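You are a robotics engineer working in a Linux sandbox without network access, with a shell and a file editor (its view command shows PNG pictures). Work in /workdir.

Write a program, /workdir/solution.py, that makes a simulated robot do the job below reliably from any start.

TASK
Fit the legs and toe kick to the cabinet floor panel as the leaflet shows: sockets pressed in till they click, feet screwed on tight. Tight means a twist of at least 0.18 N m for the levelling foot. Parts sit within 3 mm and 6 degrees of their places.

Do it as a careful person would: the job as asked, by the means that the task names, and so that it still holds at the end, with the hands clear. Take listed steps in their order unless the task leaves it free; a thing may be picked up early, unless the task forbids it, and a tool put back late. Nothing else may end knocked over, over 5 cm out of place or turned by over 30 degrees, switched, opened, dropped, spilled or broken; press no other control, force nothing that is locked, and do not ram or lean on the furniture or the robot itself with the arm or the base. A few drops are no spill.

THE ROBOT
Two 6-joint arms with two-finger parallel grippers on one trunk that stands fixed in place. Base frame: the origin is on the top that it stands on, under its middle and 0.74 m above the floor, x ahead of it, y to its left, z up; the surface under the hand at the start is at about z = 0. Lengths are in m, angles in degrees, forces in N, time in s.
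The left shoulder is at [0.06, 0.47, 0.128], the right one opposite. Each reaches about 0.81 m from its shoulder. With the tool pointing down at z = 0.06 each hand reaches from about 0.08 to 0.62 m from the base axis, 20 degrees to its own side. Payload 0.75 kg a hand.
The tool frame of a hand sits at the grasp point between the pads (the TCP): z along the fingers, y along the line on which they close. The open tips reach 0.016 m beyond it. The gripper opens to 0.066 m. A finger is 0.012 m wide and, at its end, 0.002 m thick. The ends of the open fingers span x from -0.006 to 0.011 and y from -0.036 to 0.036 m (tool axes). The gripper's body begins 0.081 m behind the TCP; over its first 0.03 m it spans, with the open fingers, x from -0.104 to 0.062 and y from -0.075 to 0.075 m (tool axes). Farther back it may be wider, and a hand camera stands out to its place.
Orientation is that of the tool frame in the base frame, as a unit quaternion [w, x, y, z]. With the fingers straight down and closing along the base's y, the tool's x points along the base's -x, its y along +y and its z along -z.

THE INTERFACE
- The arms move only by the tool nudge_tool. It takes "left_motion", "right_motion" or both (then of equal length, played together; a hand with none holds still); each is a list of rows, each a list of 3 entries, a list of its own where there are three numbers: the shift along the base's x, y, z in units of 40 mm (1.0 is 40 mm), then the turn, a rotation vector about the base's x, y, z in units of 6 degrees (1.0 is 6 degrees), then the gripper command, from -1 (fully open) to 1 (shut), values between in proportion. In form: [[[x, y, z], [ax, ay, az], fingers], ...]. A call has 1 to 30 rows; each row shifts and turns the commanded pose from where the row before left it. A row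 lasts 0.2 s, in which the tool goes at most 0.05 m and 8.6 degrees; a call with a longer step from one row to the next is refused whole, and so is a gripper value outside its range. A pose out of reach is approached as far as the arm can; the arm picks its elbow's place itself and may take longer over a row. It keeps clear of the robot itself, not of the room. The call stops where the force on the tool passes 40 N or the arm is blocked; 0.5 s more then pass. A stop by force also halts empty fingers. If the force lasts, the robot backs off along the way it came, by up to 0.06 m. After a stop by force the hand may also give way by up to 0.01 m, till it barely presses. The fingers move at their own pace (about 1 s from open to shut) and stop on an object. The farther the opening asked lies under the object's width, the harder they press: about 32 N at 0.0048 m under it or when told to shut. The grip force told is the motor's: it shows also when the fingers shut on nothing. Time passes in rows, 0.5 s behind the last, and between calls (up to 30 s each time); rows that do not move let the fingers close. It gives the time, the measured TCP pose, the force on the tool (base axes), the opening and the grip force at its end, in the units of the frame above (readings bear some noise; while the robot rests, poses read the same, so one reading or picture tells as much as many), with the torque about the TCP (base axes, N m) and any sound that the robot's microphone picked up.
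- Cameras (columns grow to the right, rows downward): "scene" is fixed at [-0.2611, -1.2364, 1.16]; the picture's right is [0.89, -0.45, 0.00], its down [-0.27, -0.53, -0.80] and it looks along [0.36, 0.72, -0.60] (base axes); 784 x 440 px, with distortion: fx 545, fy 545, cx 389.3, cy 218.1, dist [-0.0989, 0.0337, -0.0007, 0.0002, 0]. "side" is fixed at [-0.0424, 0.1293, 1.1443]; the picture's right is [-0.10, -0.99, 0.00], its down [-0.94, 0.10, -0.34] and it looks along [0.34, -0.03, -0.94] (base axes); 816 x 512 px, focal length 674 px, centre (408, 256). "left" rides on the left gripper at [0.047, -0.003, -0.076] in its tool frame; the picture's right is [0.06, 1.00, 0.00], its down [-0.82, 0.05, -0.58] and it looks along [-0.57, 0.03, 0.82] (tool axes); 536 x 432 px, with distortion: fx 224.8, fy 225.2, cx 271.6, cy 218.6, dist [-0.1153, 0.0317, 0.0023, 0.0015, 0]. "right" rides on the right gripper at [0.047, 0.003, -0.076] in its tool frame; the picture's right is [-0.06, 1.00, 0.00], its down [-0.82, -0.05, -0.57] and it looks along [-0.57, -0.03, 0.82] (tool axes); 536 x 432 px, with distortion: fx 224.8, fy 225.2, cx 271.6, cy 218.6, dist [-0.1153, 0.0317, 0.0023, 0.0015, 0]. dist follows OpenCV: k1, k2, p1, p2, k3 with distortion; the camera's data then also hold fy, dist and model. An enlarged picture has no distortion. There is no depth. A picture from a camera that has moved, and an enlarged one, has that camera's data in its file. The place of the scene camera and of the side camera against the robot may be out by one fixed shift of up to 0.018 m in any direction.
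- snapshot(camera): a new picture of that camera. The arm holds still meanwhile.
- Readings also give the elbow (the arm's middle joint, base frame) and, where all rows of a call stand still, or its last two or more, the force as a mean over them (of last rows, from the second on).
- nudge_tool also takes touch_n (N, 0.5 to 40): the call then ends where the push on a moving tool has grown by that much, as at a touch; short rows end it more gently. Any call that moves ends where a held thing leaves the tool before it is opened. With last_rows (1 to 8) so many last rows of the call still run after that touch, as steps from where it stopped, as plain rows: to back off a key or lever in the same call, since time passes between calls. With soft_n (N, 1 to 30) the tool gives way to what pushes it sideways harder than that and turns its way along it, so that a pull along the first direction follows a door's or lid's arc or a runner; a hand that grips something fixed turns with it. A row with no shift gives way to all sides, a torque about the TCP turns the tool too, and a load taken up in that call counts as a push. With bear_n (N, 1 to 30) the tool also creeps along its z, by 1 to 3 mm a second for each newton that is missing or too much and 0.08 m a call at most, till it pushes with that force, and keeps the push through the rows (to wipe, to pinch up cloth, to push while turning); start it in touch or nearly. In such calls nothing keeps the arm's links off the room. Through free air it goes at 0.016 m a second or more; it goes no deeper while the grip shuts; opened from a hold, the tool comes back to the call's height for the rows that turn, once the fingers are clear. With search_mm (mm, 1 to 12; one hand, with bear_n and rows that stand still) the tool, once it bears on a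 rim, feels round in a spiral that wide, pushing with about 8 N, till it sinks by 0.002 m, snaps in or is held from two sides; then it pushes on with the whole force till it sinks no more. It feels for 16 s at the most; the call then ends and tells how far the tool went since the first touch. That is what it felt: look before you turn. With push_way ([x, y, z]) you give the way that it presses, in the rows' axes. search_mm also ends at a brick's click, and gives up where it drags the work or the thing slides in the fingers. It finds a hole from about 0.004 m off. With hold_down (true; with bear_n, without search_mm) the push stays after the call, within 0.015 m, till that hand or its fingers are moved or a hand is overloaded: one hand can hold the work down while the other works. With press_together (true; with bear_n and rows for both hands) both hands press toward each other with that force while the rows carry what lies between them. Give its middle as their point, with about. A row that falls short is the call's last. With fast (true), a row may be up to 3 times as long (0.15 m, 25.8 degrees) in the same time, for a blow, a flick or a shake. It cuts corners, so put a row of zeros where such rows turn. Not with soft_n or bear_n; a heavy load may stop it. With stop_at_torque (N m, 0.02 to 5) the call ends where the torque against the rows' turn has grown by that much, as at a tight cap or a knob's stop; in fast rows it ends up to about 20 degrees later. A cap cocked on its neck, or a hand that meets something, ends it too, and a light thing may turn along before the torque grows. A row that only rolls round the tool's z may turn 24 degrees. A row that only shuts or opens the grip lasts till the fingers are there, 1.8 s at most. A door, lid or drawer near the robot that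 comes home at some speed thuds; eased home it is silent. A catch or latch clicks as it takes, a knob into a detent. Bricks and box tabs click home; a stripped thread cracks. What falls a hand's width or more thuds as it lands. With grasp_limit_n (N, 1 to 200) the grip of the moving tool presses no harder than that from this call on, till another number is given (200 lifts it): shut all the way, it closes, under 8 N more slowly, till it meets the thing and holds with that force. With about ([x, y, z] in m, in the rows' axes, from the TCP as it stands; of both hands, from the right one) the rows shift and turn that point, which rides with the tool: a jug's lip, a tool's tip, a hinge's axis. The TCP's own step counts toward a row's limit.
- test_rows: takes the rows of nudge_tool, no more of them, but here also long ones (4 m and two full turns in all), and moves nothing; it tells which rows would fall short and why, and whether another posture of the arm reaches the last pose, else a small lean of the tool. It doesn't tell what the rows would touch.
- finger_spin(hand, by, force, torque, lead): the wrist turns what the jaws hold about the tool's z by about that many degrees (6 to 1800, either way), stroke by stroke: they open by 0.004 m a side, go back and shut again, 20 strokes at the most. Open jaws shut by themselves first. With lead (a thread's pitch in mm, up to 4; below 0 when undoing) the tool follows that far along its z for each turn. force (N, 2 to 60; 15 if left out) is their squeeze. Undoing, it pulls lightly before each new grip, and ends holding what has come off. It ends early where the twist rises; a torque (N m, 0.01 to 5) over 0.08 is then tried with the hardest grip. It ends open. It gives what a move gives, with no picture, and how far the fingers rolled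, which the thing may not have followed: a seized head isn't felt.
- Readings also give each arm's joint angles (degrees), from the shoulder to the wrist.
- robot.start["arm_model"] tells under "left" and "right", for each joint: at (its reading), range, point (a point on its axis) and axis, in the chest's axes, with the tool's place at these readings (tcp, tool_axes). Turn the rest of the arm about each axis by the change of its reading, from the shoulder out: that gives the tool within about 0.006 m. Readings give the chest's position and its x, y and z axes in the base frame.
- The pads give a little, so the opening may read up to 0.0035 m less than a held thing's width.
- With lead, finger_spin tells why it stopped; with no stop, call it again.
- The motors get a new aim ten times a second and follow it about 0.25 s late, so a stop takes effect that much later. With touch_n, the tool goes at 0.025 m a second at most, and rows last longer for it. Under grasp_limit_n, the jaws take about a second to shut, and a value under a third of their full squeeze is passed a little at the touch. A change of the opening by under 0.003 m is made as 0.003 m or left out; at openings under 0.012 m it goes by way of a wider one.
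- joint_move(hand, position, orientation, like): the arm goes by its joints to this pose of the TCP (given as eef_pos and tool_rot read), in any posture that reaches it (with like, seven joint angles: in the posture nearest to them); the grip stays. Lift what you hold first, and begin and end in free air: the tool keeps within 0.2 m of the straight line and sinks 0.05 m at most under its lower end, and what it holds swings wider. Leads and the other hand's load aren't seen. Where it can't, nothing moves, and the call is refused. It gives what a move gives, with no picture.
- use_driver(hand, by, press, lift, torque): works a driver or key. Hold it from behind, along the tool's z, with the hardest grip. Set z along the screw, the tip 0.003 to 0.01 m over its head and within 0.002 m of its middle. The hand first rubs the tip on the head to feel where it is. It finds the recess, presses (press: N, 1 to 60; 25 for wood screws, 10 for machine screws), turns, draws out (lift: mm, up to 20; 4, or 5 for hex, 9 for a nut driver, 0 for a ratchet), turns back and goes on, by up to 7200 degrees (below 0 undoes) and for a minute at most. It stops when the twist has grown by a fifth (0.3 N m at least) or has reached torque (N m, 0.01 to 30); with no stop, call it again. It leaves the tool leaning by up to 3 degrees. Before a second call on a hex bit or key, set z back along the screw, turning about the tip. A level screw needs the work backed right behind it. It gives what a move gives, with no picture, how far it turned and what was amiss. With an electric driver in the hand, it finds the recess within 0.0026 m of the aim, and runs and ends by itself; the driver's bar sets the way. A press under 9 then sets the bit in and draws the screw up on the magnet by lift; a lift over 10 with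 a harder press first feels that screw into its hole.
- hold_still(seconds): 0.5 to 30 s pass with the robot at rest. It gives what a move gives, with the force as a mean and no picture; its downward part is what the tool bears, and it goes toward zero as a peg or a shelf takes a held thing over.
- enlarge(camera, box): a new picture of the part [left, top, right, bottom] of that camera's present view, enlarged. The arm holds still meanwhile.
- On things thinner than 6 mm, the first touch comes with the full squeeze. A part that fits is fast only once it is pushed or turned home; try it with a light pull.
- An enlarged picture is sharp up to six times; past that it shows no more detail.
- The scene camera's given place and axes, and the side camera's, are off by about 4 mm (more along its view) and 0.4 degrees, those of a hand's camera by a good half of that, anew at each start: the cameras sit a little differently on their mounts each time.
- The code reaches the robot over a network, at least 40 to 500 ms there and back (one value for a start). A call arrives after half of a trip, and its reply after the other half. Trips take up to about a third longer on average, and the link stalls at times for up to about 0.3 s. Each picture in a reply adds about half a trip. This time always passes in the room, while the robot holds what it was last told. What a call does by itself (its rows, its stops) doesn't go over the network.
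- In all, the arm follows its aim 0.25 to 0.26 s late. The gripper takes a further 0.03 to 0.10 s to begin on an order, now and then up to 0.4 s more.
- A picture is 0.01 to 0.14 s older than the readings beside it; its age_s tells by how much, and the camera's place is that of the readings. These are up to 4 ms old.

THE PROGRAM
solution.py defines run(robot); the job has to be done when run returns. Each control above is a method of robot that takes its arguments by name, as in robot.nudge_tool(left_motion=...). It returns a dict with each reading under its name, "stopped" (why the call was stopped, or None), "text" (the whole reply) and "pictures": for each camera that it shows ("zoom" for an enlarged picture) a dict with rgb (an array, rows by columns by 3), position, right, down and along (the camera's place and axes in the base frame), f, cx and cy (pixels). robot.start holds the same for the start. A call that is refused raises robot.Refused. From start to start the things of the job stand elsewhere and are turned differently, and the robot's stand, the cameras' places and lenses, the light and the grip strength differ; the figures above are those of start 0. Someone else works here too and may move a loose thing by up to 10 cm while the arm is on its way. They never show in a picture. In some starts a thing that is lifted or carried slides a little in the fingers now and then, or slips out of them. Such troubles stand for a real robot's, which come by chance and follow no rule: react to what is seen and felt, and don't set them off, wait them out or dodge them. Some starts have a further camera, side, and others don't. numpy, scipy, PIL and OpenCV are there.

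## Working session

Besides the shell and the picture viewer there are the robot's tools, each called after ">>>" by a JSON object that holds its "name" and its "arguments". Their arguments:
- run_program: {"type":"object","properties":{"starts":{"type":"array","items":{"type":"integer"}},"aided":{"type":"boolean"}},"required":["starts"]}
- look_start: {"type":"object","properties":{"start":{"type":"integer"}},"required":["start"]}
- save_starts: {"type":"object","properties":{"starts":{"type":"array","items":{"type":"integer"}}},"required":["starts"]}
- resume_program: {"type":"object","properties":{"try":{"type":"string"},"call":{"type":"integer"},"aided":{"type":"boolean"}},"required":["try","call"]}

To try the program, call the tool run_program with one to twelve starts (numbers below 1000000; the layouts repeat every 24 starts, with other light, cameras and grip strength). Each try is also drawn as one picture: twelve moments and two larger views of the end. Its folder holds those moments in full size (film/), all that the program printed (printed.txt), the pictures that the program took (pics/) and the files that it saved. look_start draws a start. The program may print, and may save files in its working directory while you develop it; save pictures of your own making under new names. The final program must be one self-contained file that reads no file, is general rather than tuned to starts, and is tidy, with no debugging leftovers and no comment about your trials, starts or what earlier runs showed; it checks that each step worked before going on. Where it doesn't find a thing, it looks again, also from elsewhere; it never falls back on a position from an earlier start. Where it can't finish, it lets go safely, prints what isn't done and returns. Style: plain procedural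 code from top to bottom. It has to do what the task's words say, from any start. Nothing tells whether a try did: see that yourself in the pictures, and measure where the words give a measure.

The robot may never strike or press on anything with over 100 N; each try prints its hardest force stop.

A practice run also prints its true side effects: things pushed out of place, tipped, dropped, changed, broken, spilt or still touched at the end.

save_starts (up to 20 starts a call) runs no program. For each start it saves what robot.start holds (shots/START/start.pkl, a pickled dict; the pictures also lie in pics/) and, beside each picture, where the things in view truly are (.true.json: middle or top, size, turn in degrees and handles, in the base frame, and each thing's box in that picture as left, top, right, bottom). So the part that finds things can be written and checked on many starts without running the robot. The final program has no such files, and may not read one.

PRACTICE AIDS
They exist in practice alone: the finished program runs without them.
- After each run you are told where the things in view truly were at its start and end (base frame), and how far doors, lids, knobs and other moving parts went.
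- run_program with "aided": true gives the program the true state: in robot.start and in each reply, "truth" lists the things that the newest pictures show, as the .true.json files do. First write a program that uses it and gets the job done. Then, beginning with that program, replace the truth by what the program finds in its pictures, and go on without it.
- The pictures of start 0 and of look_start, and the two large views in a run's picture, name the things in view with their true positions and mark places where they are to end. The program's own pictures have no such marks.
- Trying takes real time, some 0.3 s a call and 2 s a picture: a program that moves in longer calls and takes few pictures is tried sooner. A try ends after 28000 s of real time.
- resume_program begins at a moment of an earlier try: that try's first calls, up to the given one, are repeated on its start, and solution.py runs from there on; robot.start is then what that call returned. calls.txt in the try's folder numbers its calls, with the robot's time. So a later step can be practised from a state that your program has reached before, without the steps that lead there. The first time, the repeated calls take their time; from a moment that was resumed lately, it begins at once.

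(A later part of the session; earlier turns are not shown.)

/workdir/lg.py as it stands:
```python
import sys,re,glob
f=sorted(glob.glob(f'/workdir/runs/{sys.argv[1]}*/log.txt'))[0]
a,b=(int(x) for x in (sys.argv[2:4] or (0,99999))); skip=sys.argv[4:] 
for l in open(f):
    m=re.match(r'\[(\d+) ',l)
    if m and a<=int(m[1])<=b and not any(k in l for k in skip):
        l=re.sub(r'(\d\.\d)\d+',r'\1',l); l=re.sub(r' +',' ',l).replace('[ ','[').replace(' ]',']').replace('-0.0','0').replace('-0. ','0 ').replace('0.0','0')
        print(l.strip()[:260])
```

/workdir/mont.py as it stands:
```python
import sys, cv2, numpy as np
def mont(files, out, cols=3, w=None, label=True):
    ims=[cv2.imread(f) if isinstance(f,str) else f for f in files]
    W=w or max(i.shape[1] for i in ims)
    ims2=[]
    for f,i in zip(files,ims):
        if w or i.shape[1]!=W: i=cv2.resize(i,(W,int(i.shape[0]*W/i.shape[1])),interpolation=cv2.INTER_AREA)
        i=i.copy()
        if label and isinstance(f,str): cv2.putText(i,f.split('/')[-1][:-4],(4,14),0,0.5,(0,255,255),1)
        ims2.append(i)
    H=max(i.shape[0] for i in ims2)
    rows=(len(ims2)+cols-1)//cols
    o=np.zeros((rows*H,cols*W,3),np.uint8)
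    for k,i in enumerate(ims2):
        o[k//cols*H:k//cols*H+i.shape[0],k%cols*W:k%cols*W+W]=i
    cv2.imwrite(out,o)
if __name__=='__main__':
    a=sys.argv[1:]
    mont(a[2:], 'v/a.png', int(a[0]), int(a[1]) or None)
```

View /workdir/runs/026_start4/film.png

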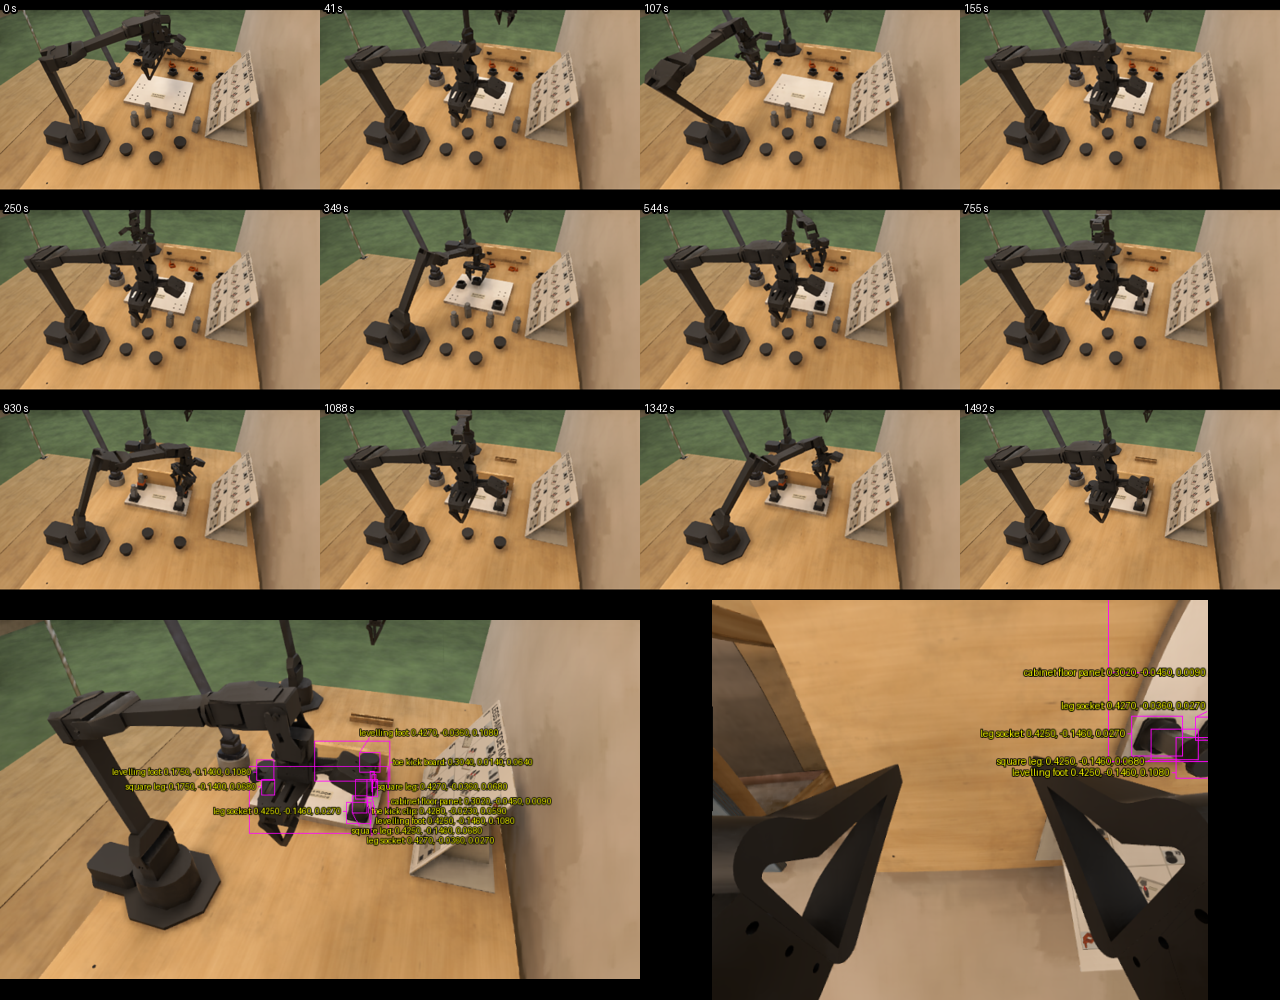

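```bash
cd /workdir; python lg.py 026_start4 200 260 checkpoint | cut -c1-150; echo; python lg.py 026_start12 386 412 checkpoint | cut -c1-150
```

```text
[200 404] settle [-1.1 -0.1 0.4] [0.3 -0.1 0.3] [0 0.3 0 0 0 0.2]
[201 406] gap 51.8 [1.1 0.7 -0.3 -0.2 0.2 -0.3]
[203 411] panel 0.8 [0.8 0 0.4 0 0 0] [0.2 0.4 0.6 0.1 0.1 0.1]
[205 414] load 1.1 [-0.2 1.2 1.2 0 0.5 -0.8] 51.8
[206 416] settle [0.1 -0.2 -1.7] [0. 0.1 0.3] [0.3 0.5 0.2 0 0 0.2]
[208 418] in [-1.2 -0.2 9.4 -0.1 -0.3 -0.2] [3.0 -2.8 5.1] [0.1 0.6 -0.3 0.2 0.6 0.1] 3.0
[209 420] in [-1.1 -0.2 9.3 0 -0.2 -0.1] [-7.0 12.7 3.2] [0.1 0.6 0.1 -0.1 -0.1 0.6] 3.0
[210 421] in [-1.1 -0.3 9.1 0.2 -0.6 -0.1] [-2.5 4.6 7.8] [-0.1 0.8 0.3 0.2 -0.1 0.5] 3.0
[211 422] in [-1.0 -0.3 9.1 0.2 -0.6 0] [-7.1 12.0 5.7] [-0.1 0.6 0.1 0 -0.3 0.9] -3.0
[212 424] in [-1.1 -0.2 8.9 0.4 -0.9 0.2] [-3.3 6.4 7.0] [-0.2 0.8 0.2 0.1 -0.2 0.7] 2.8
[213 425] in [-1.0 -0.1 8.9 0.4 -1.0 0.2] [-6.8 11.0 6.3] [-0.3 0.6 0.1 0 -0.3 1.0] -3.0
[214 426] in [-1.0 -0.2 8.9 0.4 -1.0 0.4] [-2.2 4.2 7.5] [-0.3 0.7 0.2 -0.1 -0.1 1.0] 1.5
[215 428] in [-0.6 -0.5 9.0 0.5 -1.4 0.6] [-3.0 5.4 6.6] [-0.5 0.5 0 0.2 -0.4 0.6] -3.0
[216 429] in [-0.4 -0.8 8.9 0.5 -1.5 0.5] [-4.2 6.1 6.5] [-0.5 0.5 0 0.2 -0.4 0.6] 0.7
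[217 430] in [-0.4 -0.8 9.0 0.7 -1.8 0.5] [-8.8 14.0 3.4] [-0.6 0.3 0 0 -0.4 0.8] -3.0
[218 432] in [-0.4 -0.8 9.1 1.0 -2.2 0.6] [-5.3 8.2 4.7] [-0.8 0.5 0.1 0.3 0 0.8] 3.0
[219 433] in [-0.4 -0.8 9.2 1.1 -2.4 0.7] [-4.7 7.6 5.4] [-1.0 0.6 0.2 0.1 0.2 1.0] 3.0
[220 434] in [-0.5 -0.7 9.5 1.3 -2.3 0.8] [-7.4 11.2 2.2] [-1.0 0.3 0.4 0.2 -0.1 1.2] -3.0
[221 436] in [-0.4 -0.7 9.5 1.3 -2.4 0.7] [-3.3 4.7 4.7] [-1.0 0.5 0.6 0.4 0.1 1.4] 3.0
[222 437] in [-0.4 -0.8 9.5 1.3 -2.3 0.8] [-0.1 -0.5 6.4] [-1.0 0.7 0.7 0.4 0.5 1.5] 3.0
[223 438] in [-0.4 -0.7 9.5 1.3 -2.3 0.8] [2.1 -4.1 6.5] [-1.0 0.5 0.6 0 0.2 1.5] -3.0
[224 440] in [-0.4 -0.8 9.5 1.3 -2.5 0.9] [2.8 -6.4 9.4] [-1.1 0.6 0.5 0 0.2 1.1] 1.1
[225 441] in [-0.4 -0.7 9.5 1.5 -2.8 0.8] [4.3 -9.0 7.1] [-1.2 0.4 0.3 -0.1 0.6 1.3] -3.0
[226 442] in [-0.3 -0.7 9.5 1.5 -2.8 0.8] [-0.4 -0.6 2.9] [-1.2 0.4 0.3 -0.4 1.0 1.5] -0.4
[227 444] in [-0.5 0.6 9.4 2.0 -3.0 1.0] [-1.6 0.1 3.8] [-1.3 0.6 0.4 -0.1 1.1 1.] 3.0
[228 445] in [-0.4 1.3 9.4 2.2 -3.0 1.2] [0 -1.5 5.1] [-1.3 0.8 0.6 0 1.1 1.1] 3.0
[229 446] in [-0.5 1.5 9.4 2.2 -3. 1.3] [-0.6 -2.0 5.5] [-1.3 0.6 0.5 0.3 0.4 0.9] -3.0
[230 448] in [-0.4 1.4 9.3 1.9 -2.8 1.5] [1.0 -5.3 10.2] [-1.2 0.8 0.5 0.6 0.1 0.7] 3.0
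[231 449] in [-0.3 1.3 9.3 1.8 -2.9 1.4] [0.2 -3.7 10] [-1.3 0.8 0.1 0.2 0 0.8] -3.0
[232 451] in [0.3 0.4 9.5 1.6 -3.2 1.4] [-1.6 -1.2 7.0] [-1.3 0.6 0 0 -0.1 0.9] -3.0
[233 452] inserted socket False False 9.6 misses 10 force 4
[235 455] panel 0.8 [1.6 -0.4 0.5 0 0 0.6] [0.2 0.4 0.6 0.1 0.1 0.1]
[237 458] load 1.0 [-0.5 0.3 0 0.8 1.1 -0.5] 51.8
[238 460] settle [1.7 -0.2 2.5] [-0.1 -0.1 0.2] [0.2 -0.5 0.3 0 0 0.2]
[239 461] settle [0.8 1.3 -0.8] [0 0 0.2] [-0.3 -0.5 -0.1 0 0 0.2]
[241 464] in [-1.4 0.1 10.9 0.3 -0.1 0.] [-4.1 5.3 1.3] [-0.4 0.7 0.1 0 -0.2 0] 3.0
[242 465] in [-1.5 0.1 10.6 0.3 -0.1 0] [0.4 -1.9 5.6] [-0.4 0.9 0.2 -0.2 -0.4 0.4] 3.0
[243 467] in [-1.4 -0.1 10.5 0.3 -0.2 0] [-0.7 -1.0 4.6] [-0.5 0.7 0 -0.5 -0.6 0.8] -3.0
[244 468] in [-0.8 -0.4 10.6 0.4 -0.7 0] [-1.8 0.8 5.9] [-0.6 0.9 0 -0.3 -0.3 0.8] 3.0
[245 469] in [-0.8 -0.4 10.6 0.4 -0.8 0.2] [-7. 10.1 1.8] [-0.7 0.7 0 -0.4 -0.4 0.8] -3.0
[246 471] in [-0.9 -0.3 10.7 0.4 -0.9 0.4] [-5.8 7.9 3.4] [-0.7 0.9 0.1 -0.3 -0.2 0.7] 3.0
[247 472] in [-0.8 -0.3 10.7 0.5 -0.9 0.4] [-7.0 8.5 4.3] [-0.8 1.0 0.2 -0.4 0 0.8] 3.0
[248 473] in [-1.0 -0.1 10.7 0.7 -1.1 0.5] [-7.0 9.6 4.5] [-0.9 1.2 0.4 -0.2 0 0.6] 3.0
[249 475] in [-0.9 -0.3 10.4 0.8 -1.2 0.4] [-4.5 5.9 4.6] [-0.9 1.3 0.6 -0.2 0.2 0.7] 3.0
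[250 476] in [-0.8 -0.3 10.1 0.9 -1.3 0.4] [0.9 -4.2 10.2] [-1.0 1.5 0.7 -0.4 0.5 1.1] 3.0
[251 477] in [-0.8 -0.3 10.1 1.0 -1.3 0.4] [-3.0 1.9 7.9] [-1.0 1.2 0.7 -0.5 0 1.3] -3.0
[252 479] in [-1.0 -0.2 9.9 1.2 -1.6 0.5] [-0.7 -1.3 7.3] [-1.2 1.1 0.5 -0.1 -0.2 1.] -2.2
[253 480] in [-1. -0.2 10 1.4 -1.7 0.6] [-9. 10.7 2.8] [-1.2 0.8 0.7 -0.6 -0.5 1.4] -3.0
[254 481] in [-0.9 -0.2 10 1.4 -1.8 0.6] [-2.9 0.1 7.0] [-1.3 0.9 0.8 -1.0 -0.3 1.3] 3.0
[255 483] in [-0.9 -0.1 10 1.5 -1.8 0.7] [-4.1 1.8 5.3] [-1.3 0.8 0.7 -0.9 -0.4 1.4] -3.0
[256 484] in [-0.9 -0.1 9.9 1.5 -1.9 0.8] [-1. -2.5 7.1] [-1.4 1.0 0.7 -0.6 -0.2 1.3] 3.0
[257 485] in [-0.8 -0.1 10 1.7 -2.3 0.7] [-4.2 1.6 6.2] [-1.5 0.8 0.6 -0.5 -0.7 1.2] -3.0
[258 487] in [-0.8 -0.2 10 1.7 -2.3 0.8] [-7.2 6.1 6.0] [-1.5 0.9 0.7 -1. -1. 1.4] 1.6
[259 488] in [-0.7 -0.2 10.1 1.9 -2.5 0.6] [-8.8 9.0 3.5] [-1.6 0.7 0.5 -1.0 -0.8 1.5] -3.0
[260 490] in [-0.6 -0.3 10.1 2.1 -2.9 0.8] [-4.3 1.6 4.8] [-1.8 0.8 0.7 -0.6 -0.4 0.8] 3.0

[386 668] left 1.5 [0.1 0.1 -0.2 -0.2 0.3 -0.1] ([0.4, 0, 0], -88.0, 0, [0, 0])
[386 668] seated clip 1 True [-0.8 -0.7 -0.9 0. 0. 0] ([0.3, 0, 0], -89.0, 0, [0, 0])
[386 668] plan board 3.5 3.5 left 8 [0.3 0.4 0] [0.4 0 0]
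[389 676] seen board 0.8 [0 0.4 0.5 0. 0 -0.1]
[390 678] settle [0.2 -0.5 0.3] [0.2 -0.1 0] [0 0.5 0.3 0 0 0.2]
[391 679] gap 15.5 [0 0.6 -0.9 -0.2 0.1 0]
[393 684] panel 0.7 [0.8 0.5 0.3 0 0. -0.2] [0.2 0.3 0.4 0.1 0.1 0.1]
[395 687] load 1.0 [0.4 0.3 0 -0.2 0.4 -0.1] 15.5
[396 688] settle [-2.0 -4.5 6.5] [-0.2 -0.5 0] [0.3 -0.5 0.3 0 0 0.2]
[397 689] settle [0.3 1.0 -1.8] [0.1 -0.1 0] [0.3 -0.5 0.3 0 0 0.2]
[399 692] in [1.0 0 19.0 0 -0.2 0.1] [14.9 -14.9 -2.3] [0.2 -0.4 0.5 0.2 0 0] 6.0
[400 693] in [-0.2 -0.1 12.8 0.1 -0.1 0.2] [16.4 -16.4 -1.5] [0.1 -0.1 0 0.3 0.5 -0.2] 6.0
[401 694] in [0.5 -1.0 11.2 0 -0.4 0.2] [14.8 -14.6 -1.5] [0 -0.1 0.2 0.3 0.5 -0.4] 3.0
[402 695] in [-1.0 0.7 11.2 0.3 -0.1 0] [3.2 -3.5 -4.6] [0 0 0.5 0.3 0 -0.5] 3.0
[403 696] in [-0.5 0 11.3 0.1 -0.2 0] [7.0 -7.6 -1.6] [0.1 0.2 0.6 0.1 0. -0.4] 3.0
[404 698] in [-0.5 0.8 5.7 0.3 -0.2 -0.1] [13.2 -13.4 -0.6] [0 0.4 -0.1 0.1 0.8 -0.2] 3.0
[405 699] in [1.3 -2.6 1.3 -0.4 -0.6 0] [7.5 -8.2 -0.4] [-0.1 0.3 0.6 0.1 0 -0.1] 8.4
[406 700] in [0 -0.4 0.6 0 -0.2 0] [-8.0 8.7 -4.3] [-0.1 1.7 -0.5 0 0.5 0] 8.6
[407 701] inserted board True True 0.6 misses 0 force -7
[410 704] left 0.9 [-0.7 0.5 1.3 0.4 -0.1 -0.1] ([0.4, 0, 0], -89.0, 0, [0, 0.1])
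[410 704] seated board 0 False [0.3 -0.3 3.2 0. 0. 0] ([0.3, 0, 0], -89.0, 0, [0, 0])
[412 707] seen board 0.9 [-0.5 1.0 0.1 0 0 0.1]
```

```bash
cd /workdir; python lg.py 026_start12 0 386 checkpoint settle "    in " found | cut -c1-140 | grep -v "gap\|heard"
```

```text
[66 144] sightings [8, 5] [0.2 0 0.1 0.1 0.2 0.1 0.1 0.1 0.1 0.1 0.1 0.1 0.1]
[66 144] panel panel [0.3 0 0.] [-2.3 -1.1 0.]
[66 144] leaflet leg [0.5 0 0.] [152. 110. 0.]
[66 144] clip clip [0.5 0.3 0.] [-2.4 -0.4 0.1]
[66 144] socket socket [0 0.2 0.] [-2.1 -1.7 0.4]
[66 144] clip clip [0.1 0.1 0.] [-2.5 -1.7 1.0]
[66 144] socket socket [0.3 0.5 -0.] [-2.7 -0.3 -0.2]
[66 144] board board [0.3 0.4 0] [-2.7 -0.4 -0.2]
[66 144] socket socket [0.3 0.3 -0.] [-2.4 -1.0 -0.9]
[66 144] socket socket [0.2 0.2 -0.] [-2.9 -1.7 -0.6]
[66 144] foot foot [0.2 -0.3 -0.] [-3.7 -1.0 0]
[66 144] foot foot [0.2 -0.1 0.] [-3.5 0.2 1.8]
[66 144] foot foot [0.3 -0.3 -0.] [-3.9 -1.2 -1.7]
[66 144] foot foot [0.5 -0.3 -0.] [-5.1 -1.7 -1.4]
[66 144] leg leg [0.4 -0.2 -0.] [-3.1 -1.7 -0.3]
[66 144] leg leg [0.3 -0.1 0.] [-3.0 0 0.4]
[66 144] leg leg [0.1 0 0.] [-2.6 -1.3 0.6]
[66 144] look again at [0.1 -0.2 -0.]
[73 170] plan socket 0 0 left 0 [0.3 0.3 -0.] [0.3 0.1 0]
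[76 182] seen socket 1.1 [0 0.1 0.7 0.1 0.2 -0.3]
[80 190] panel 1.0 [-0.2 0.3 0.2 0 0 -0.] [0.2 0.2 0.5 0.1 0.1 0.1]
[82 192] load 1.0 [-0.3 0.5 0.3 0.7 0.4 -0.2] 51.8
[98 212] inserted socket True True -0.7 misses 1 force 21
[101 214] left 1.1 [0.1 -0.9 0.4 -0.2 -0.8 0] ([0.3, 0.1, 0], 92.0, 0, [0, 0])
[101 214] seated socket 0 True [-0.2 -0.1 0.1 0. 0. 0.1] ([0.3, 0, 0], -88.0, 0, [0, 0])
[101 214] plan socket 0 0 left 0 [0.2 0.2 -0.] [0.2 0.1 0]
[103 219] seen socket 1.1 [0.2 0.1 0.8 0 0 -1.0]
[108 227] panel 0.9 [-0.7 -0.4 0 0 0 0.1] [0.3 0.2 0.5 0.1 0.1 0.1]
[110 230] load 1.1 [0.5 0.4 0.1 -0.2 0.6 0.3] 51.8
[118 240] inserted socket True True 0.3 misses 0 force 17
[121 242] left 1.1 [0 -1.0 0.1 -0.2 -0.1 0] ([0.2, 0.1, 0], -88.0, 1, [0, 0])
[121 242] seated socket 2 True [0.5 0.2 0.6 0. 0. 0] ([0.3, 0, 0], -88.0, 0, [0, 0])
[121 242] plan socket 1.2 1.2 left 8 [0 0.2 0.] [0.2 0 0]
[123 247] seen socket 1.1 [-0.4 -0.2 0.1 0 0 -0.2]
[127 256] panel 1.0 [0.1 0 0 0 0 0.] [0.4 0.3 0.5 0.1 0.1 0.2]
[129 258] load 1.1 [1.2 1.1 0.4 -1.0 2.4 -0.2] 53.6
[138 270] inserted socket True True 0.4 misses 0 force 9
[141 272] left 1.2 [-0.9 -1.4 0.1 0 0 -0.3] ([0.2, 0, 0], -178.0, 1, [0, 0])
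[141 272] seated socket 3 True [0 -1. 0.6 0. 0. 0] ([0.3, 0, 0], -88.0, 0, [0, 0])
[141 272] plan socket 8.3 3.1 left 0 [0.3 0.5 -0.] [0.1 0 0.]
[144 285] seen socket 1.1 [-0.5 0 1.1 -0.1 0 -0.5]
[151 302] load 1.0 [0.2 0 0 -0.2 0.8 0] 51.8
[153 304] down [0.2 1.5 0.5 0.2 -0.1 -0.1]
[156 307] left 1.1 [-1.5 -0.7 -0.1 -0.7 0 0] ([0.1, 0, 0], -44.0, 0, [0, 0])
[156 307] plan socket 0 0 right 0 [0.1 0 0.] [0.3 0 0]
[159 319] seen socket 0.9 [-0.3 1.9 -0.1 0 0.1 0]
[164 327] panel 0.8 [-1.4 -1.1 0.5 0 0 0.1] [0.2 0.2 0.5 0.1 0.1 0.1]
[166 330] load 1.0 [0.1 -0.4 0.3 0.1 0.9 0.1] 51.8
[176 342] inserted socket True True -0.7 misses 0 force 20
[179 346] left 1.0 [-0.2 -0.1 0 -0.4 0.1 0] ([0.3, 0, 0], -89.0, 1, [0, 0])
[179 346] seated socket 1 True [-0.4 0.3 -0.5 0. 0. -0.1] ([0.3, 0, 0], -89.0, 0, [0, 0])
[179 346] plan leg 0 0 right 0 [0.1 0 0.] [0.2 0 0]
[181 350] seen leg 1.1 [-1.3 1.6 0.1 0.1 0.3 0.5]
[185 357] panel 0.8 [-0.3 0.9 -0.3 0 0 -0.1] [0.3 0.1 0.5 0.1 0.1 0]
[187 360] load 1.2 [1.6 -0.3 0.1 -0.1 0.7 0.1] 28.9
[197 372] inserted leg True True 0.5 misses 0 force 9
[200 375] left 1.0 [0.2 0.3 -0.1 0.1 -0.1 -0.2] ([0.2, 0, 0], 92.0, 1, [0, 0.1])
[200 375] seated leg 3 True [0.6 0.5 0.4 0. 0. 0] ([0.3, 0, 0], -89.0, 0, [0, 0])
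[200 375] plan leg 0 0 right 0 [0.1 -0.2 0.] [0.3 0 0]
[202 378] seen leg 1.1 [-0.4 -0.1 0.8 0.1 0.3 -0.2]
[207 388] panel 0.7 [0 -1.0 0 0 0 0] [0.3 0.1 0.5 0.1 0.1 0.1]
[209 390] load 1.2 [0.6 -0.8 0.1 -0.3 0.4 0.2] 28.9
[220 404] inserted leg True True 0 misses 0 force 10
[223 407] left 1.2 [-0.1 -0.4 -0.9 -0.1 0 -0.2] ([0.3, 0, 0], -89.0, 1, [0, 0.1])
[223 407] seated leg 1 True [-0.1 -0.4 -0.2 0. 0. -0.3] ([0.3, 0, 0], -89.0, 0, [0, 0])
[223 407] plan leg 14.6 3.1 right 0 [0.3 -0.1 0.] [0.1 0 0.]
[225 411] seen leg 1.1 [-0.9 -1.4 -0.9 0 0.3 0.3]
[233 425] load 1.1 [-0.9 0.2 0.3 0.1 0.5 -0.5] 28.9
[236 429] down [1.0 0.4 1.0 0.1 0.3 0.3]
[239 433] left 1.1 [-0.3 -0.1 0 0 0 -0.2] ([0.1, 0, 0], 2.0, 0, [0, 0])
[239 433] plan leg 0 0 left 0 [0.1 0 0.] [0.2 0.1 0]
[242 443] seen leg 1.2 [1.1 -2.2 -0.5 0 0.1 0.1]
[249 454] panel 0.8 [0.6 1.1 0.3 0 0 0] [0.2 0.1 0.5 0.1 0.1 0]
[251 457] load 1.2 [0.1 1.5 0.1 0 0.1 0] 28.9
[261 468] inserted leg True True 0.2 misses 0 force 14
[264 472] left 1.2 [-1.0 -1.0 0.2 0.1 0 0.1] ([0.2, 0.1, 0], 1.0, 0, [0, 0.1])
[264 472] seated leg 2 True [0.4 0 0.5 0. 0. -0.2] ([0.3, 0, 0], -89.0, 0, [0, 0])
[264 472] plan leg inf 3.1 right 0 [0.4 -0.2 -0.] [0.1 0 0.]
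[267 482] seen leg 1.1 [-0.6 0.3 -0.5 0.1 0.1 6.3]
[275 496] load 1.1 [-0.2 -0.5 0.2 -0.3 0.2 0] 28.9
[277 499] down [0.6 0.5 1.1 0 0 -0.1]
[280 503] left 1.1 [-0.5 -0.2 -0.2 0 0.4 -0.2] ([0.1, 0, 0], 1.0, 0, [0, 0])
[280 503] plan leg 0 0 left 0 [0.1 0 0.] [0.3 0.1 0]
[283 513] seen leg 1.2 [1.3 -1.9 -0.1 0 0.1 0]
[290 526] panel 0.7 [0.5 -0.2 0 0. 0 -0.1] [0.1 0.2 0.3 0.1 0.1 0]
[292 528] load 1.2 [-0.8 -1.3 -0.1 0 0 -0.3] 28.9
[302 540] inserted leg True True 0.1 misses 0 force 11
[305 544] left 1.2 [0 0.1 0 0.3 0.2 0] ([0.3, 0.1, 0], 91.0, 0, [0, 0.1])
[305 544] seated leg 0 True [-0.7 0.8 0.2 0. 0. 0] ([0.3, 0, 0], -89.0, 0, [0, 0])
[305 544] plan clip 0.1 0.1 left 0 [0.1 0.1 0.] [0.3 0.1 0]
[308 552] seen clip 1.5 [-0.7 -1.1 -1.1 0 0 0]
[315 565] panel 0.7 [-0.3 0.5 -0.2 0 0 0.1] [0.2 0.1 0.3 0.1 0.1 0]
[317 567] load 1.4 [-2.1 -0.2 0.1 -0.1 -0.2 0.8] 38.5
[335 588] inserted clip True True -0.5 misses 0 force 13
[338 591] left 1.4 [0.7 0.3 -0.1 0.3 0.3 0.1] ([0.3, 0.1, 0], -89.0, 0, [0, 0])
[338 591] seated clip 0 True [0.3 0.9 -0.4 0. 0. 0] ([0.3, 0, 0], -89.0, 0, [0, 0])
[338 591] plan clip inf 3.3 left 0 [0.5 0.3 0.] [0.1 0 0.]
[341 599] seen clip 1.3 [-0.5 -0.4 -0.8 0. 0 0]
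[347 611] load 1.3 [0.1 2.1 0.4 0 0 -0.5] 38.5
[351 616] down [0.3 -3.0 -0.2 -0.3 0 -0.2]
[354 619] left 1.3 [-0.8 -1.2 -0.3 0.2 0 0] ([0.1, 0, 0], 1.0, 0, [0, 0])
[354 619] plan clip 0.1 0.1 right 0 [0.1 0 -0.] [0.3 0 0]
[357 630] seen clip 1.4 [-0.6 2.7 0.4 0.1 0 0]
[363 642] panel 0.6 [-0.3 -1.1 0.1 0 0 0.1] [0.2 0.2 0.4 0.1 0.1 0]
[365 644] load 1.4 [0.1 0.2 0.4 0.4 -0.2 -0.2] 38.5
[383 665] inserted clip True True -0.8 misses 0 force 9
[386 668] left 1.5 [0.1 0.1 -0.2 -0.2 0.3 -0.1] ([0.4, 0, 0], -88.0, 0, [0, 0])
[386 668] seated clip 1 True [-0.8 -0.7 -0.9 0. 0. 0] ([0.3, 0, 0], -89.0, 0, [0, 0])
[386 668] plan board 3.5 3.5 left 8 [0.3 0.4 0] [0.4 0 0]
```

```bash
cd /workdir; python lg.py 026_start4 71 91 checkpoint | cut -c1-150; python lg.py 026_start4 173 190 checkpoint | cut -c1-150;  python lg.py 026_start4 127 139 checkpoint | cut -c1-150; python lg.py 026_start12 82 98 checkpoint | cut -c1-150; python lg.py 026_start4 467 500 checkpoint | cut -c1-150
```

```text
[71 173] load 1.1 [-0.1 -0.2 -0.3 -0.4 0 0.1] 51.6
[72 175] settle [6.2 0.6 0.6] [0.2 -0.1 0.3] [-0.3 0.5 -0.2 0 0 -0.2]
[73 176] settle [6.1 0 2.0] [-0.1 -0.2 0.5] [-0.3 0.5 -0.3 0 0 -0.2]
[74 178] settle [-0.8 0 0.2] [-0.3 -0.2 0] [-0.1 0.2 0.1 0 0 0]
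[76 180] in [1.2 -0.1 9.4 0.4 0.1 0] [-0.8 1.8 2.2] [-0.1 0.3 0.5 0.2 0 -0.1] 3.0
[77 182] in [0.6 -0.1 8.6 0.4 0.3 0] [-1.0 3.6 5.4] [-0.1 0.5 0.7 0.3 -0.2 -0.1] 3.0
[78 183] in [0.6 -0.2 8.7 0.3 0.4 0] [0.8 -5.6 10.6] [0 0.7 0.9 0.4 -0.2 -0.1] 2.6
[79 184] in [0.6 -0.3 8.6 0.2 0.5 0.1] [-0.9 4.7 4.9] [0 0.5 0.7 0.4 -0.1 -0.2] -3.0
[80 186] in [0.6 -0.3 8.7 0.2 0.7 0.2] [0.2 1.5 5.4] [0 0.7 0.9 0.4 0 -0.3] 2.8
[81 187] in [-0.1 0.6 8.9 0.4 1.0 0] [-0.9 4.4 3.2] [0.1 0.4 0.8 0.3 -0.1 -0.3] -3.0
[82 188] in [-0.1 0.7 8.9 0.5 1.0 0] [1.8 -6.2 8.8] [0.1 0.7 0.9 0.4 -0.1 -0.3] 3.0
[83 190] in [-1.3 -0.1 8.4 0.2 1.3 -0.3] [-0.2 0 4.1] [0.1 0.4 0.7 0.1 -0.3 0] -3.0
[84 191] in [-1.3 -0.4 7.7 0.1 1.3 0] [-0.3 -0.5 6.8] [0.1 0.6 0.7 -0.1 -0.5 0.1] 3.0
[85 192] in [-1.5 -0.4 7.0 0.1 1.2 0.1] [-1.7 5.3 5.5] [0 0.6 0.7 -0.3 -0.6 0] 0.3
[86 194] in [-1.5 -0.2 4.8 0.1 0.3 0.2] [0.8 -5.5 11.7] [0.1 0.8 1.3 -0.2 -0.7 0] 6.6
[87 195] in [-1.5 -0.3 4.3 -0.2 0 0.2] [1.3 -6.7 15.3] [0.1 1.4 1.4 0 0 -0.2] 6.6
[88 197] in [-1.4 -0.1 4.1 -0.1 0 0.2] [0 -2.4 17.2] [0.1 2.1 1.5 0 0.2 -0.2] 6.6
[89 198] in [-1.6 -0.2 3.1 0 0 0.2] [-0.4 3.8 19.8] [0.1 2.6 1.7 0 0.1 -0.2] 6.6
[90 199] call nudge_tool {} | heard: snap
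[90 199] in [-1.3 -0.3 -0.2 0.1 0 0.2] [-0.4 0.6 22.9] [0.1 2.8 2.0 0.1 0.1 -0.3] 6.6
[91 201] inserted socket True True -0.3 misses 3 force 20
[173 360] load 1.1 [0 0.5 0.2 -0.3 -0.3 0] 51.6
[174 361] settle [2.2 -0.7 -1.0] [-0.2 0 -0.3] [-0.3 0.5 0.2 0 0 -0.1]
[175 363] settle [-1.4 0.8 -0.1] [0.1 0.7 0.3] [-0.1 0.4 0.1 0 0 -0.1]
[177 365] in [0.6 -0.4 8.3 0.2 -0.4 0.2] [-0.3 2.5 7.0] [0 0.4 0 0.1 0.3 0] 3.0
[178 367] in [0.6 -0.4 8.3 0.2 -0.3 0] [-0.9 -1.3 4.6] [0 0.4 0 0.1 0.2 0.2] -0.1
[179 368] in [0.7 -0.3 8.2 0.3 -0.3 0] [0 2.4 8.6] [0 0.6 0.1 0.3 0.2 0] 1.8
[180 370] in [0.8 -0.2 8.3 0.4 -0.1 -0.2] [1.2 3.5 6.0] [0.1 0.4 -0.1 0.3 0.3 -0.1] -3.0
[181 371] in [0.7 -0.1 8.3 0.4 -0.1 -0.3] [-0.1 -0.2 2.8] [0.2 0.4 0 0.5 0.3 -0.5] 0.7
[182 372] in [0.6 -0.2 8.4 0.5 0.1 0.1] [0.7 1.6 9.5] [0.3 0.7 0.2 0.5 0.3 -0.2] 3.0
[183 374] in [0.6 -0.2 8.5 0.6 0.5 0] [0.8 -1.8 6.8] [0.6 0.5 0 0.3 0.2 0] -3.0
[184 375] in [0.5 -0.1 8.5 0.6 0.5 0] [0.7 -1.3 5.8] [0.6 0.5 0 0.7 0.1 0] 0.1
[185 376] in [-1.1 0.3 8.5 0.7 0.8 0] [0.1 -3.1 1.0] [0.5 0.2 -0.2 0.3 0.3 -0.] -2.2
[186 378] in [-1.5 0.4 7.4 0.7 0.9 -0.1] [0.3 -1.2 2.6] [0.5 0.4 0 -0.1 0.6 0.1] 3.0
[187 379] in [-1.4 0.4 5.1 0.2 0.1 0] [0.1 -2.2 9.0] [0.6 0.9 0.1 -0.3 0.3 0.2] 6.0
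[188 380] in [-1.2 0.5 3.3 0.1 0 -0.1] [0.5 -1.5 17.] [0.7 1.4 0.4 -0.1 0.1 0] 6.0
[189 382] call nudge_tool {} | heard: snap
[189 382] in [-1.2 0.4 -0.5 -0.1 0. -0.1] [1. -1.6 17.7] [0.7 1.5 0.7 0 0.3 -0.1] 6.0
[190 383] inserted socket True True -0.5 misses 3 force 15
[127 278] load 1.0 [0 1.3 0.4 -0.1 0.5 -0.2] 51.8
[128 279] settle [-0.4 0 -3.2] [0 0 -0.1] [0.3 0.5 0.3 0 0 0.2]
[129 280] settle [-0.1 0.1 0.8] [0 0 -0.1] [0.3 0.5 0.2 0 0 0.2]
[131 283] in [-0.9 0.2 9.4 0 -0.1 0] [0.5 -0.5 4.1] [0.1 0.7 0.1 0.1 -0.1 0] 3.0
[132 284] in [-0.7 0.4 7.9 0.1 -0.2 0] [1.8 1.8 6.8] [0.1 0.9 0 -0.1 0.1 0] 3.0
[133 286] in [-0.8 0.3 7.7 0.1 -0.3 0] [2.0 1.0 6.5] [0.1 0.9 0 -0.2 0 0] 0.2
[134 287] in [-0.8 0.4 7.6 -0.1 -0.4 0] [-4.7 -4.7 2.3] [0 0.7 -0.1 -0.1 0 0] -3.0
[135 288] in [-0.8 0.3 7.5 0. -0.3 0] [-3.7 -3.2 7.3] [-0.1 1.4 -0.1 0.2 0.3 -0.2] 6.2
[136 290] in [-0.8 0.4 6.3 0 -0.2 0] [-3.6 -3.2 11.7] [-0.2 1.9 -0.1 0.1 0.4 -0.1] 6.2
[137 291] in [-0.8 0.2 5.1 0 0 0] [-6.4 -5.1 16.7] [-0.2 2.4 0.1 0.1 0 -0.1] 6.2
[138 292] in [-0.8 0.2 4.6 -0.1 0 0] [-4.9 -3.8 21.0] [-0.3 2.8 0.5 0.1 -0.1 -0.1] 6.1
[139 294] call nudge_tool {} | heard: snap
[139 294] in [-0.8 0.5 0.5 -0.2 0.1 0] [-3.4 -2.6 22.0] [-0.3 2.8 1. 0 0.1 -0.1] 6.1
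[82 192] load 1.0 [-0.3 0.5 0.3 0.7 0.4 -0.2] 51.8
[83 193] settle [-1.4 -3.3 1.2] [0 -0.1 -0.2] [0.1 -0.5 0.3 0 0 0]
[84 195] settle [-2.1 -2.7 0] [0 -0.1 -0.2] [0.3 -0.5 -0.3 0 0 0.2]
[85 196] settle [-1.6 0.8 -1.1] [0.3 0.3 0] [0.3 -0.4 -0.3 0 0 0.2]
[87 198] in [0.3 -1.2 12.7 -0.1 -0.5 0] [1.5 -0.2 3.5] [0 0.8 0.3 0.1 -0.1 -0.1] 3.0
[88 199] in [-1.3 0.3 10.6 0.1 -0.2 0] [0.9 -0.4 3.1] [0 0.9 0.2 0 0 0] 3.0
[89 201] in [-1.2 0.3 8.9 0.3 -0.3 0] [0.6 -0.1 7.5] [-0.1 1.0 0.3 0 -0.2 0] 3.0
[90 202] in [-1.2 0.3 8.9 0.3 -0.3 0] [0.2 0.6 7.6] [-0.1 1. 0.2 -0.2 -0.4 0] -0.9
[91 203] in [-0.1 0.4 8.6 0.3 -0.6 -0.1] [0.3 0.3 4.1] [-0.1 0.6 0 -0.1 -0.5 0.1] -3.0
[92 204] in [-0.3 0.4 7.5 0.2 -0.7 0.1] [0.8 -0.2 6.0] [-0.1 0.9 0 -0.1 -0.3 0] 3.0
[93 205] in [-0.3 0.5 6.9 0.1 -0.5 0.1] [-0.9 1.0 8.0] [-0.4 1.6 0. 0.6 0.2 -0.7] 6.0
[94 207] in [-0.2 0.6 4.9 0.2 -0.3 0.1] [-5.1 3.8 13.0] [-0.5 2.1 0.1 0.4 0.3 -0.5] 6.0
[95 208] in [-0.1 0.4 4.4 0 -0.2 0.2] [-2.1 0.7 19.7] [-0.7 2.6 0.4 0.2 0 -0.4] 6.0
[96 209] in [-0.2 0.5 3.7 0.1 -0.1 0.2] [-6.0 4.3 22.8] [-0.8 3.1 0.7 0.2 0.1 -0.4] 6.0
[97 210] call nudge_tool {} | heard: snap
[97 210] in [-0.4 0.6 -0.7 0.2 0.3 0.2] [-6.6 3.1 23.8] [-0.7 3.0 1.1 0 0.1 -0.1] 6.0
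[98 212] inserted socket True True -0.7 misses 1 force 21
[467 821] seen clip 1.4 [0.8 -0.5 -0.9 0 0 -0.1]
[468 823] settle [0 -0.5 0] [0 0 0] [0.2 0.5 0.3 0 0 0]
[469 824] gap 38.6 [3.3 -2.8 -0.5 -0.5 0 -0.3]
[471 829] panel 0.6 [-0.1 0.9 -0.7 0 -0.1 -0.3] [0.2 0.2 0.4 0.1 0.1 0]
[473 831] load 1.4 [3.8 0.6 0.8 0.3 -0.3 1.5] 38.6
[474 833] settle [2.7 -1.9 5.8] [0 -0.3 -0.3] [0 -0.5 0.3 0 0 0.2]
[475 834] settle [1.0 -2.8 -4.3] [-0.5 0.4 -0.2] [-0.3 -0.2 0 0 0 0.2]
[476 836] settle [-0.2 1.2 -3.6] [0 0.1 0] [-0.2 0.5 0.3 0 0 0.2]
[477 837] settle [0.4 0.8 2.2] [0.4 -0.2 0.1] [0.2 0.3 0.3 0 0 0]
[478 838] settle [0.4 -1.4 2.5] [-0.2 -0.2 0.1] [0.2 -0.5 0.1 0 0 -0.2]
[479 840] settle [0.2 -1.4 -0.5] [-0.3 0.1 -0.4] [0.2 -0.4 -0.3 0 0 0.2]
[481 842] in [-1.2 -2. 66.1 -0.5 0 0.3] [15.7 17.0 3.2] [0.1 -0.5 0.3 0.2 -0.2 0.5] 6.0
[482 844] in [-2. -1.8 62.4 -0.4 0.3 -0.1] [13.8 14.6 3.5] [0.1 -0.5 0.8 0.1 -0.8 0.3] 6.0
[483 845] in [-2.2 -1.9 58.3 -0.5 0.4 -0.1] [11.9 13.1 3.1] [0.1 -0.4 1.0 0 -0.8 0.1] 6.0
[484 846] in [-2.2 -3.2 52.2 -1.0 0.3 -0.2] [9.4 10 1.5] [0.1 -0.3 0.8 0.3 -0.6 -0.1] 6.0
[485 848] in [-2.8 -2.1 50.9 -0.7 0.4 -0.1] [10.9 12.5 2.8] [0.1 -0.3 1.1 0.1 -1.0 -0.3] 3.0
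[486 849] in [-2.1 -2.1 45.2 -0.7 0.2 0.3] [13.0 14.6 2.2] [0.1 -0.2 0.3 0 -0.3 0] 3.0
[487 850] in [-0.7 -0.8 44.8 -0.3 -0.1 0.3] [8.1 9.2 2.0] [0.1 -0.2 0.8 0 -0.8 0.3] 3.0
[488 852] in [-0.3 -0.6 44.8 -0.3 -0.2 0] [3.1 3.0 0.8] [0.1 0 1.0 0 -1.0 0.3] 3.0
[489 853] in [-0.3 0.1 42.2 -0.1 -0.2 0] [9.5 10.6 3.1] [0 0.1 0.6 0 -0.5 0.4] 3.0
[490 854] in [-2.1 -2.0 35.6 -0.7 0.2 0.2] [6.8 7.8 2.9] [0 0.3 0.7 0.3 -0.8 0] 8.6
[491 856] in [-3.9 -2.0 26.4 -0.2 0 0.3] [13.7 17.0 3.8] [-0.1 0.5 0.3 0 0.3 0.2] 8.4
[492 857] in [-3.7 -1.4 18.4 0 0 0.1] [10.6 13.5 3.2] [-0.2 0.4 0.5 0 0 0.1] 8.4
[493 858] in [-3.1 -1.3 13.4 0.2 -0.2 0.1] [7.7 10.4 3.4] [-0.1 0.8 0.4 0 0 0.2] 8.5
[494 860] in [-3.6 -2.0 8.9 -0.2 0.1 0.2] [-5.6 -5.4 1.0] [-0.1 1.0 0.8 0 -0.4 0.1] 8.5
[495 861] in [-4.5 -3.6 0.8 -0.4 0.2 0] [1.2 2.5 2.2] [-0.1 1.1 0.7 0 0 0] 8.4
[496 862] in [-4.3 -3.4 -0.2 0 -0.1 0] [8.0 10 11.3] [-0.2 1.4 1.5 0 -0.9 -0.1] 8.3
[497 864] inserted clip True True -0.2 misses 0 force 8
[500 867] left 1.4 [1.1 0 -0.8 -0.4 0 -0.3] ([0.4, 0, 0], -1.0, 0, [0, 0])
[500 867] seated clip 1 True [-3.3 -3.3 -0.7 0. 0. -0.3] ([0.3, 0, 0], -1.0, 0, [0, 0])
[500 867] plan board 2.4 2.4 left 0 [0.3 0.3 0] [0.3 0 0]
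```

```bash
cd /workdir; ls runs/026_start4/*.png runs/026_start12/*.png | head -40; python mont.py 3 600 runs/026_start4/o110_left.png runs/026_start4/o524_seen.png runs/026_start4/o544_left.png
```

```text
runs/026_start12/film.png
runs/026_start4/film.png
runs/026_start4/o110_left.png
runs/026_start4/o473_held.png
runs/026_start4/o524_seen.png
runs/026_start4/o544_left.png
runs/026_start4/o546_seen.png
runs/026_start4/o572_left.png
runs/026_start4/o596_seen.png
runs/026_start4/o633_left.png
runs/026_start4/o636_seen.png
runs/026_start4/o714_left.png
runs/026_start4/o716_seen.png
runs/026_start4/o781_left.png
```

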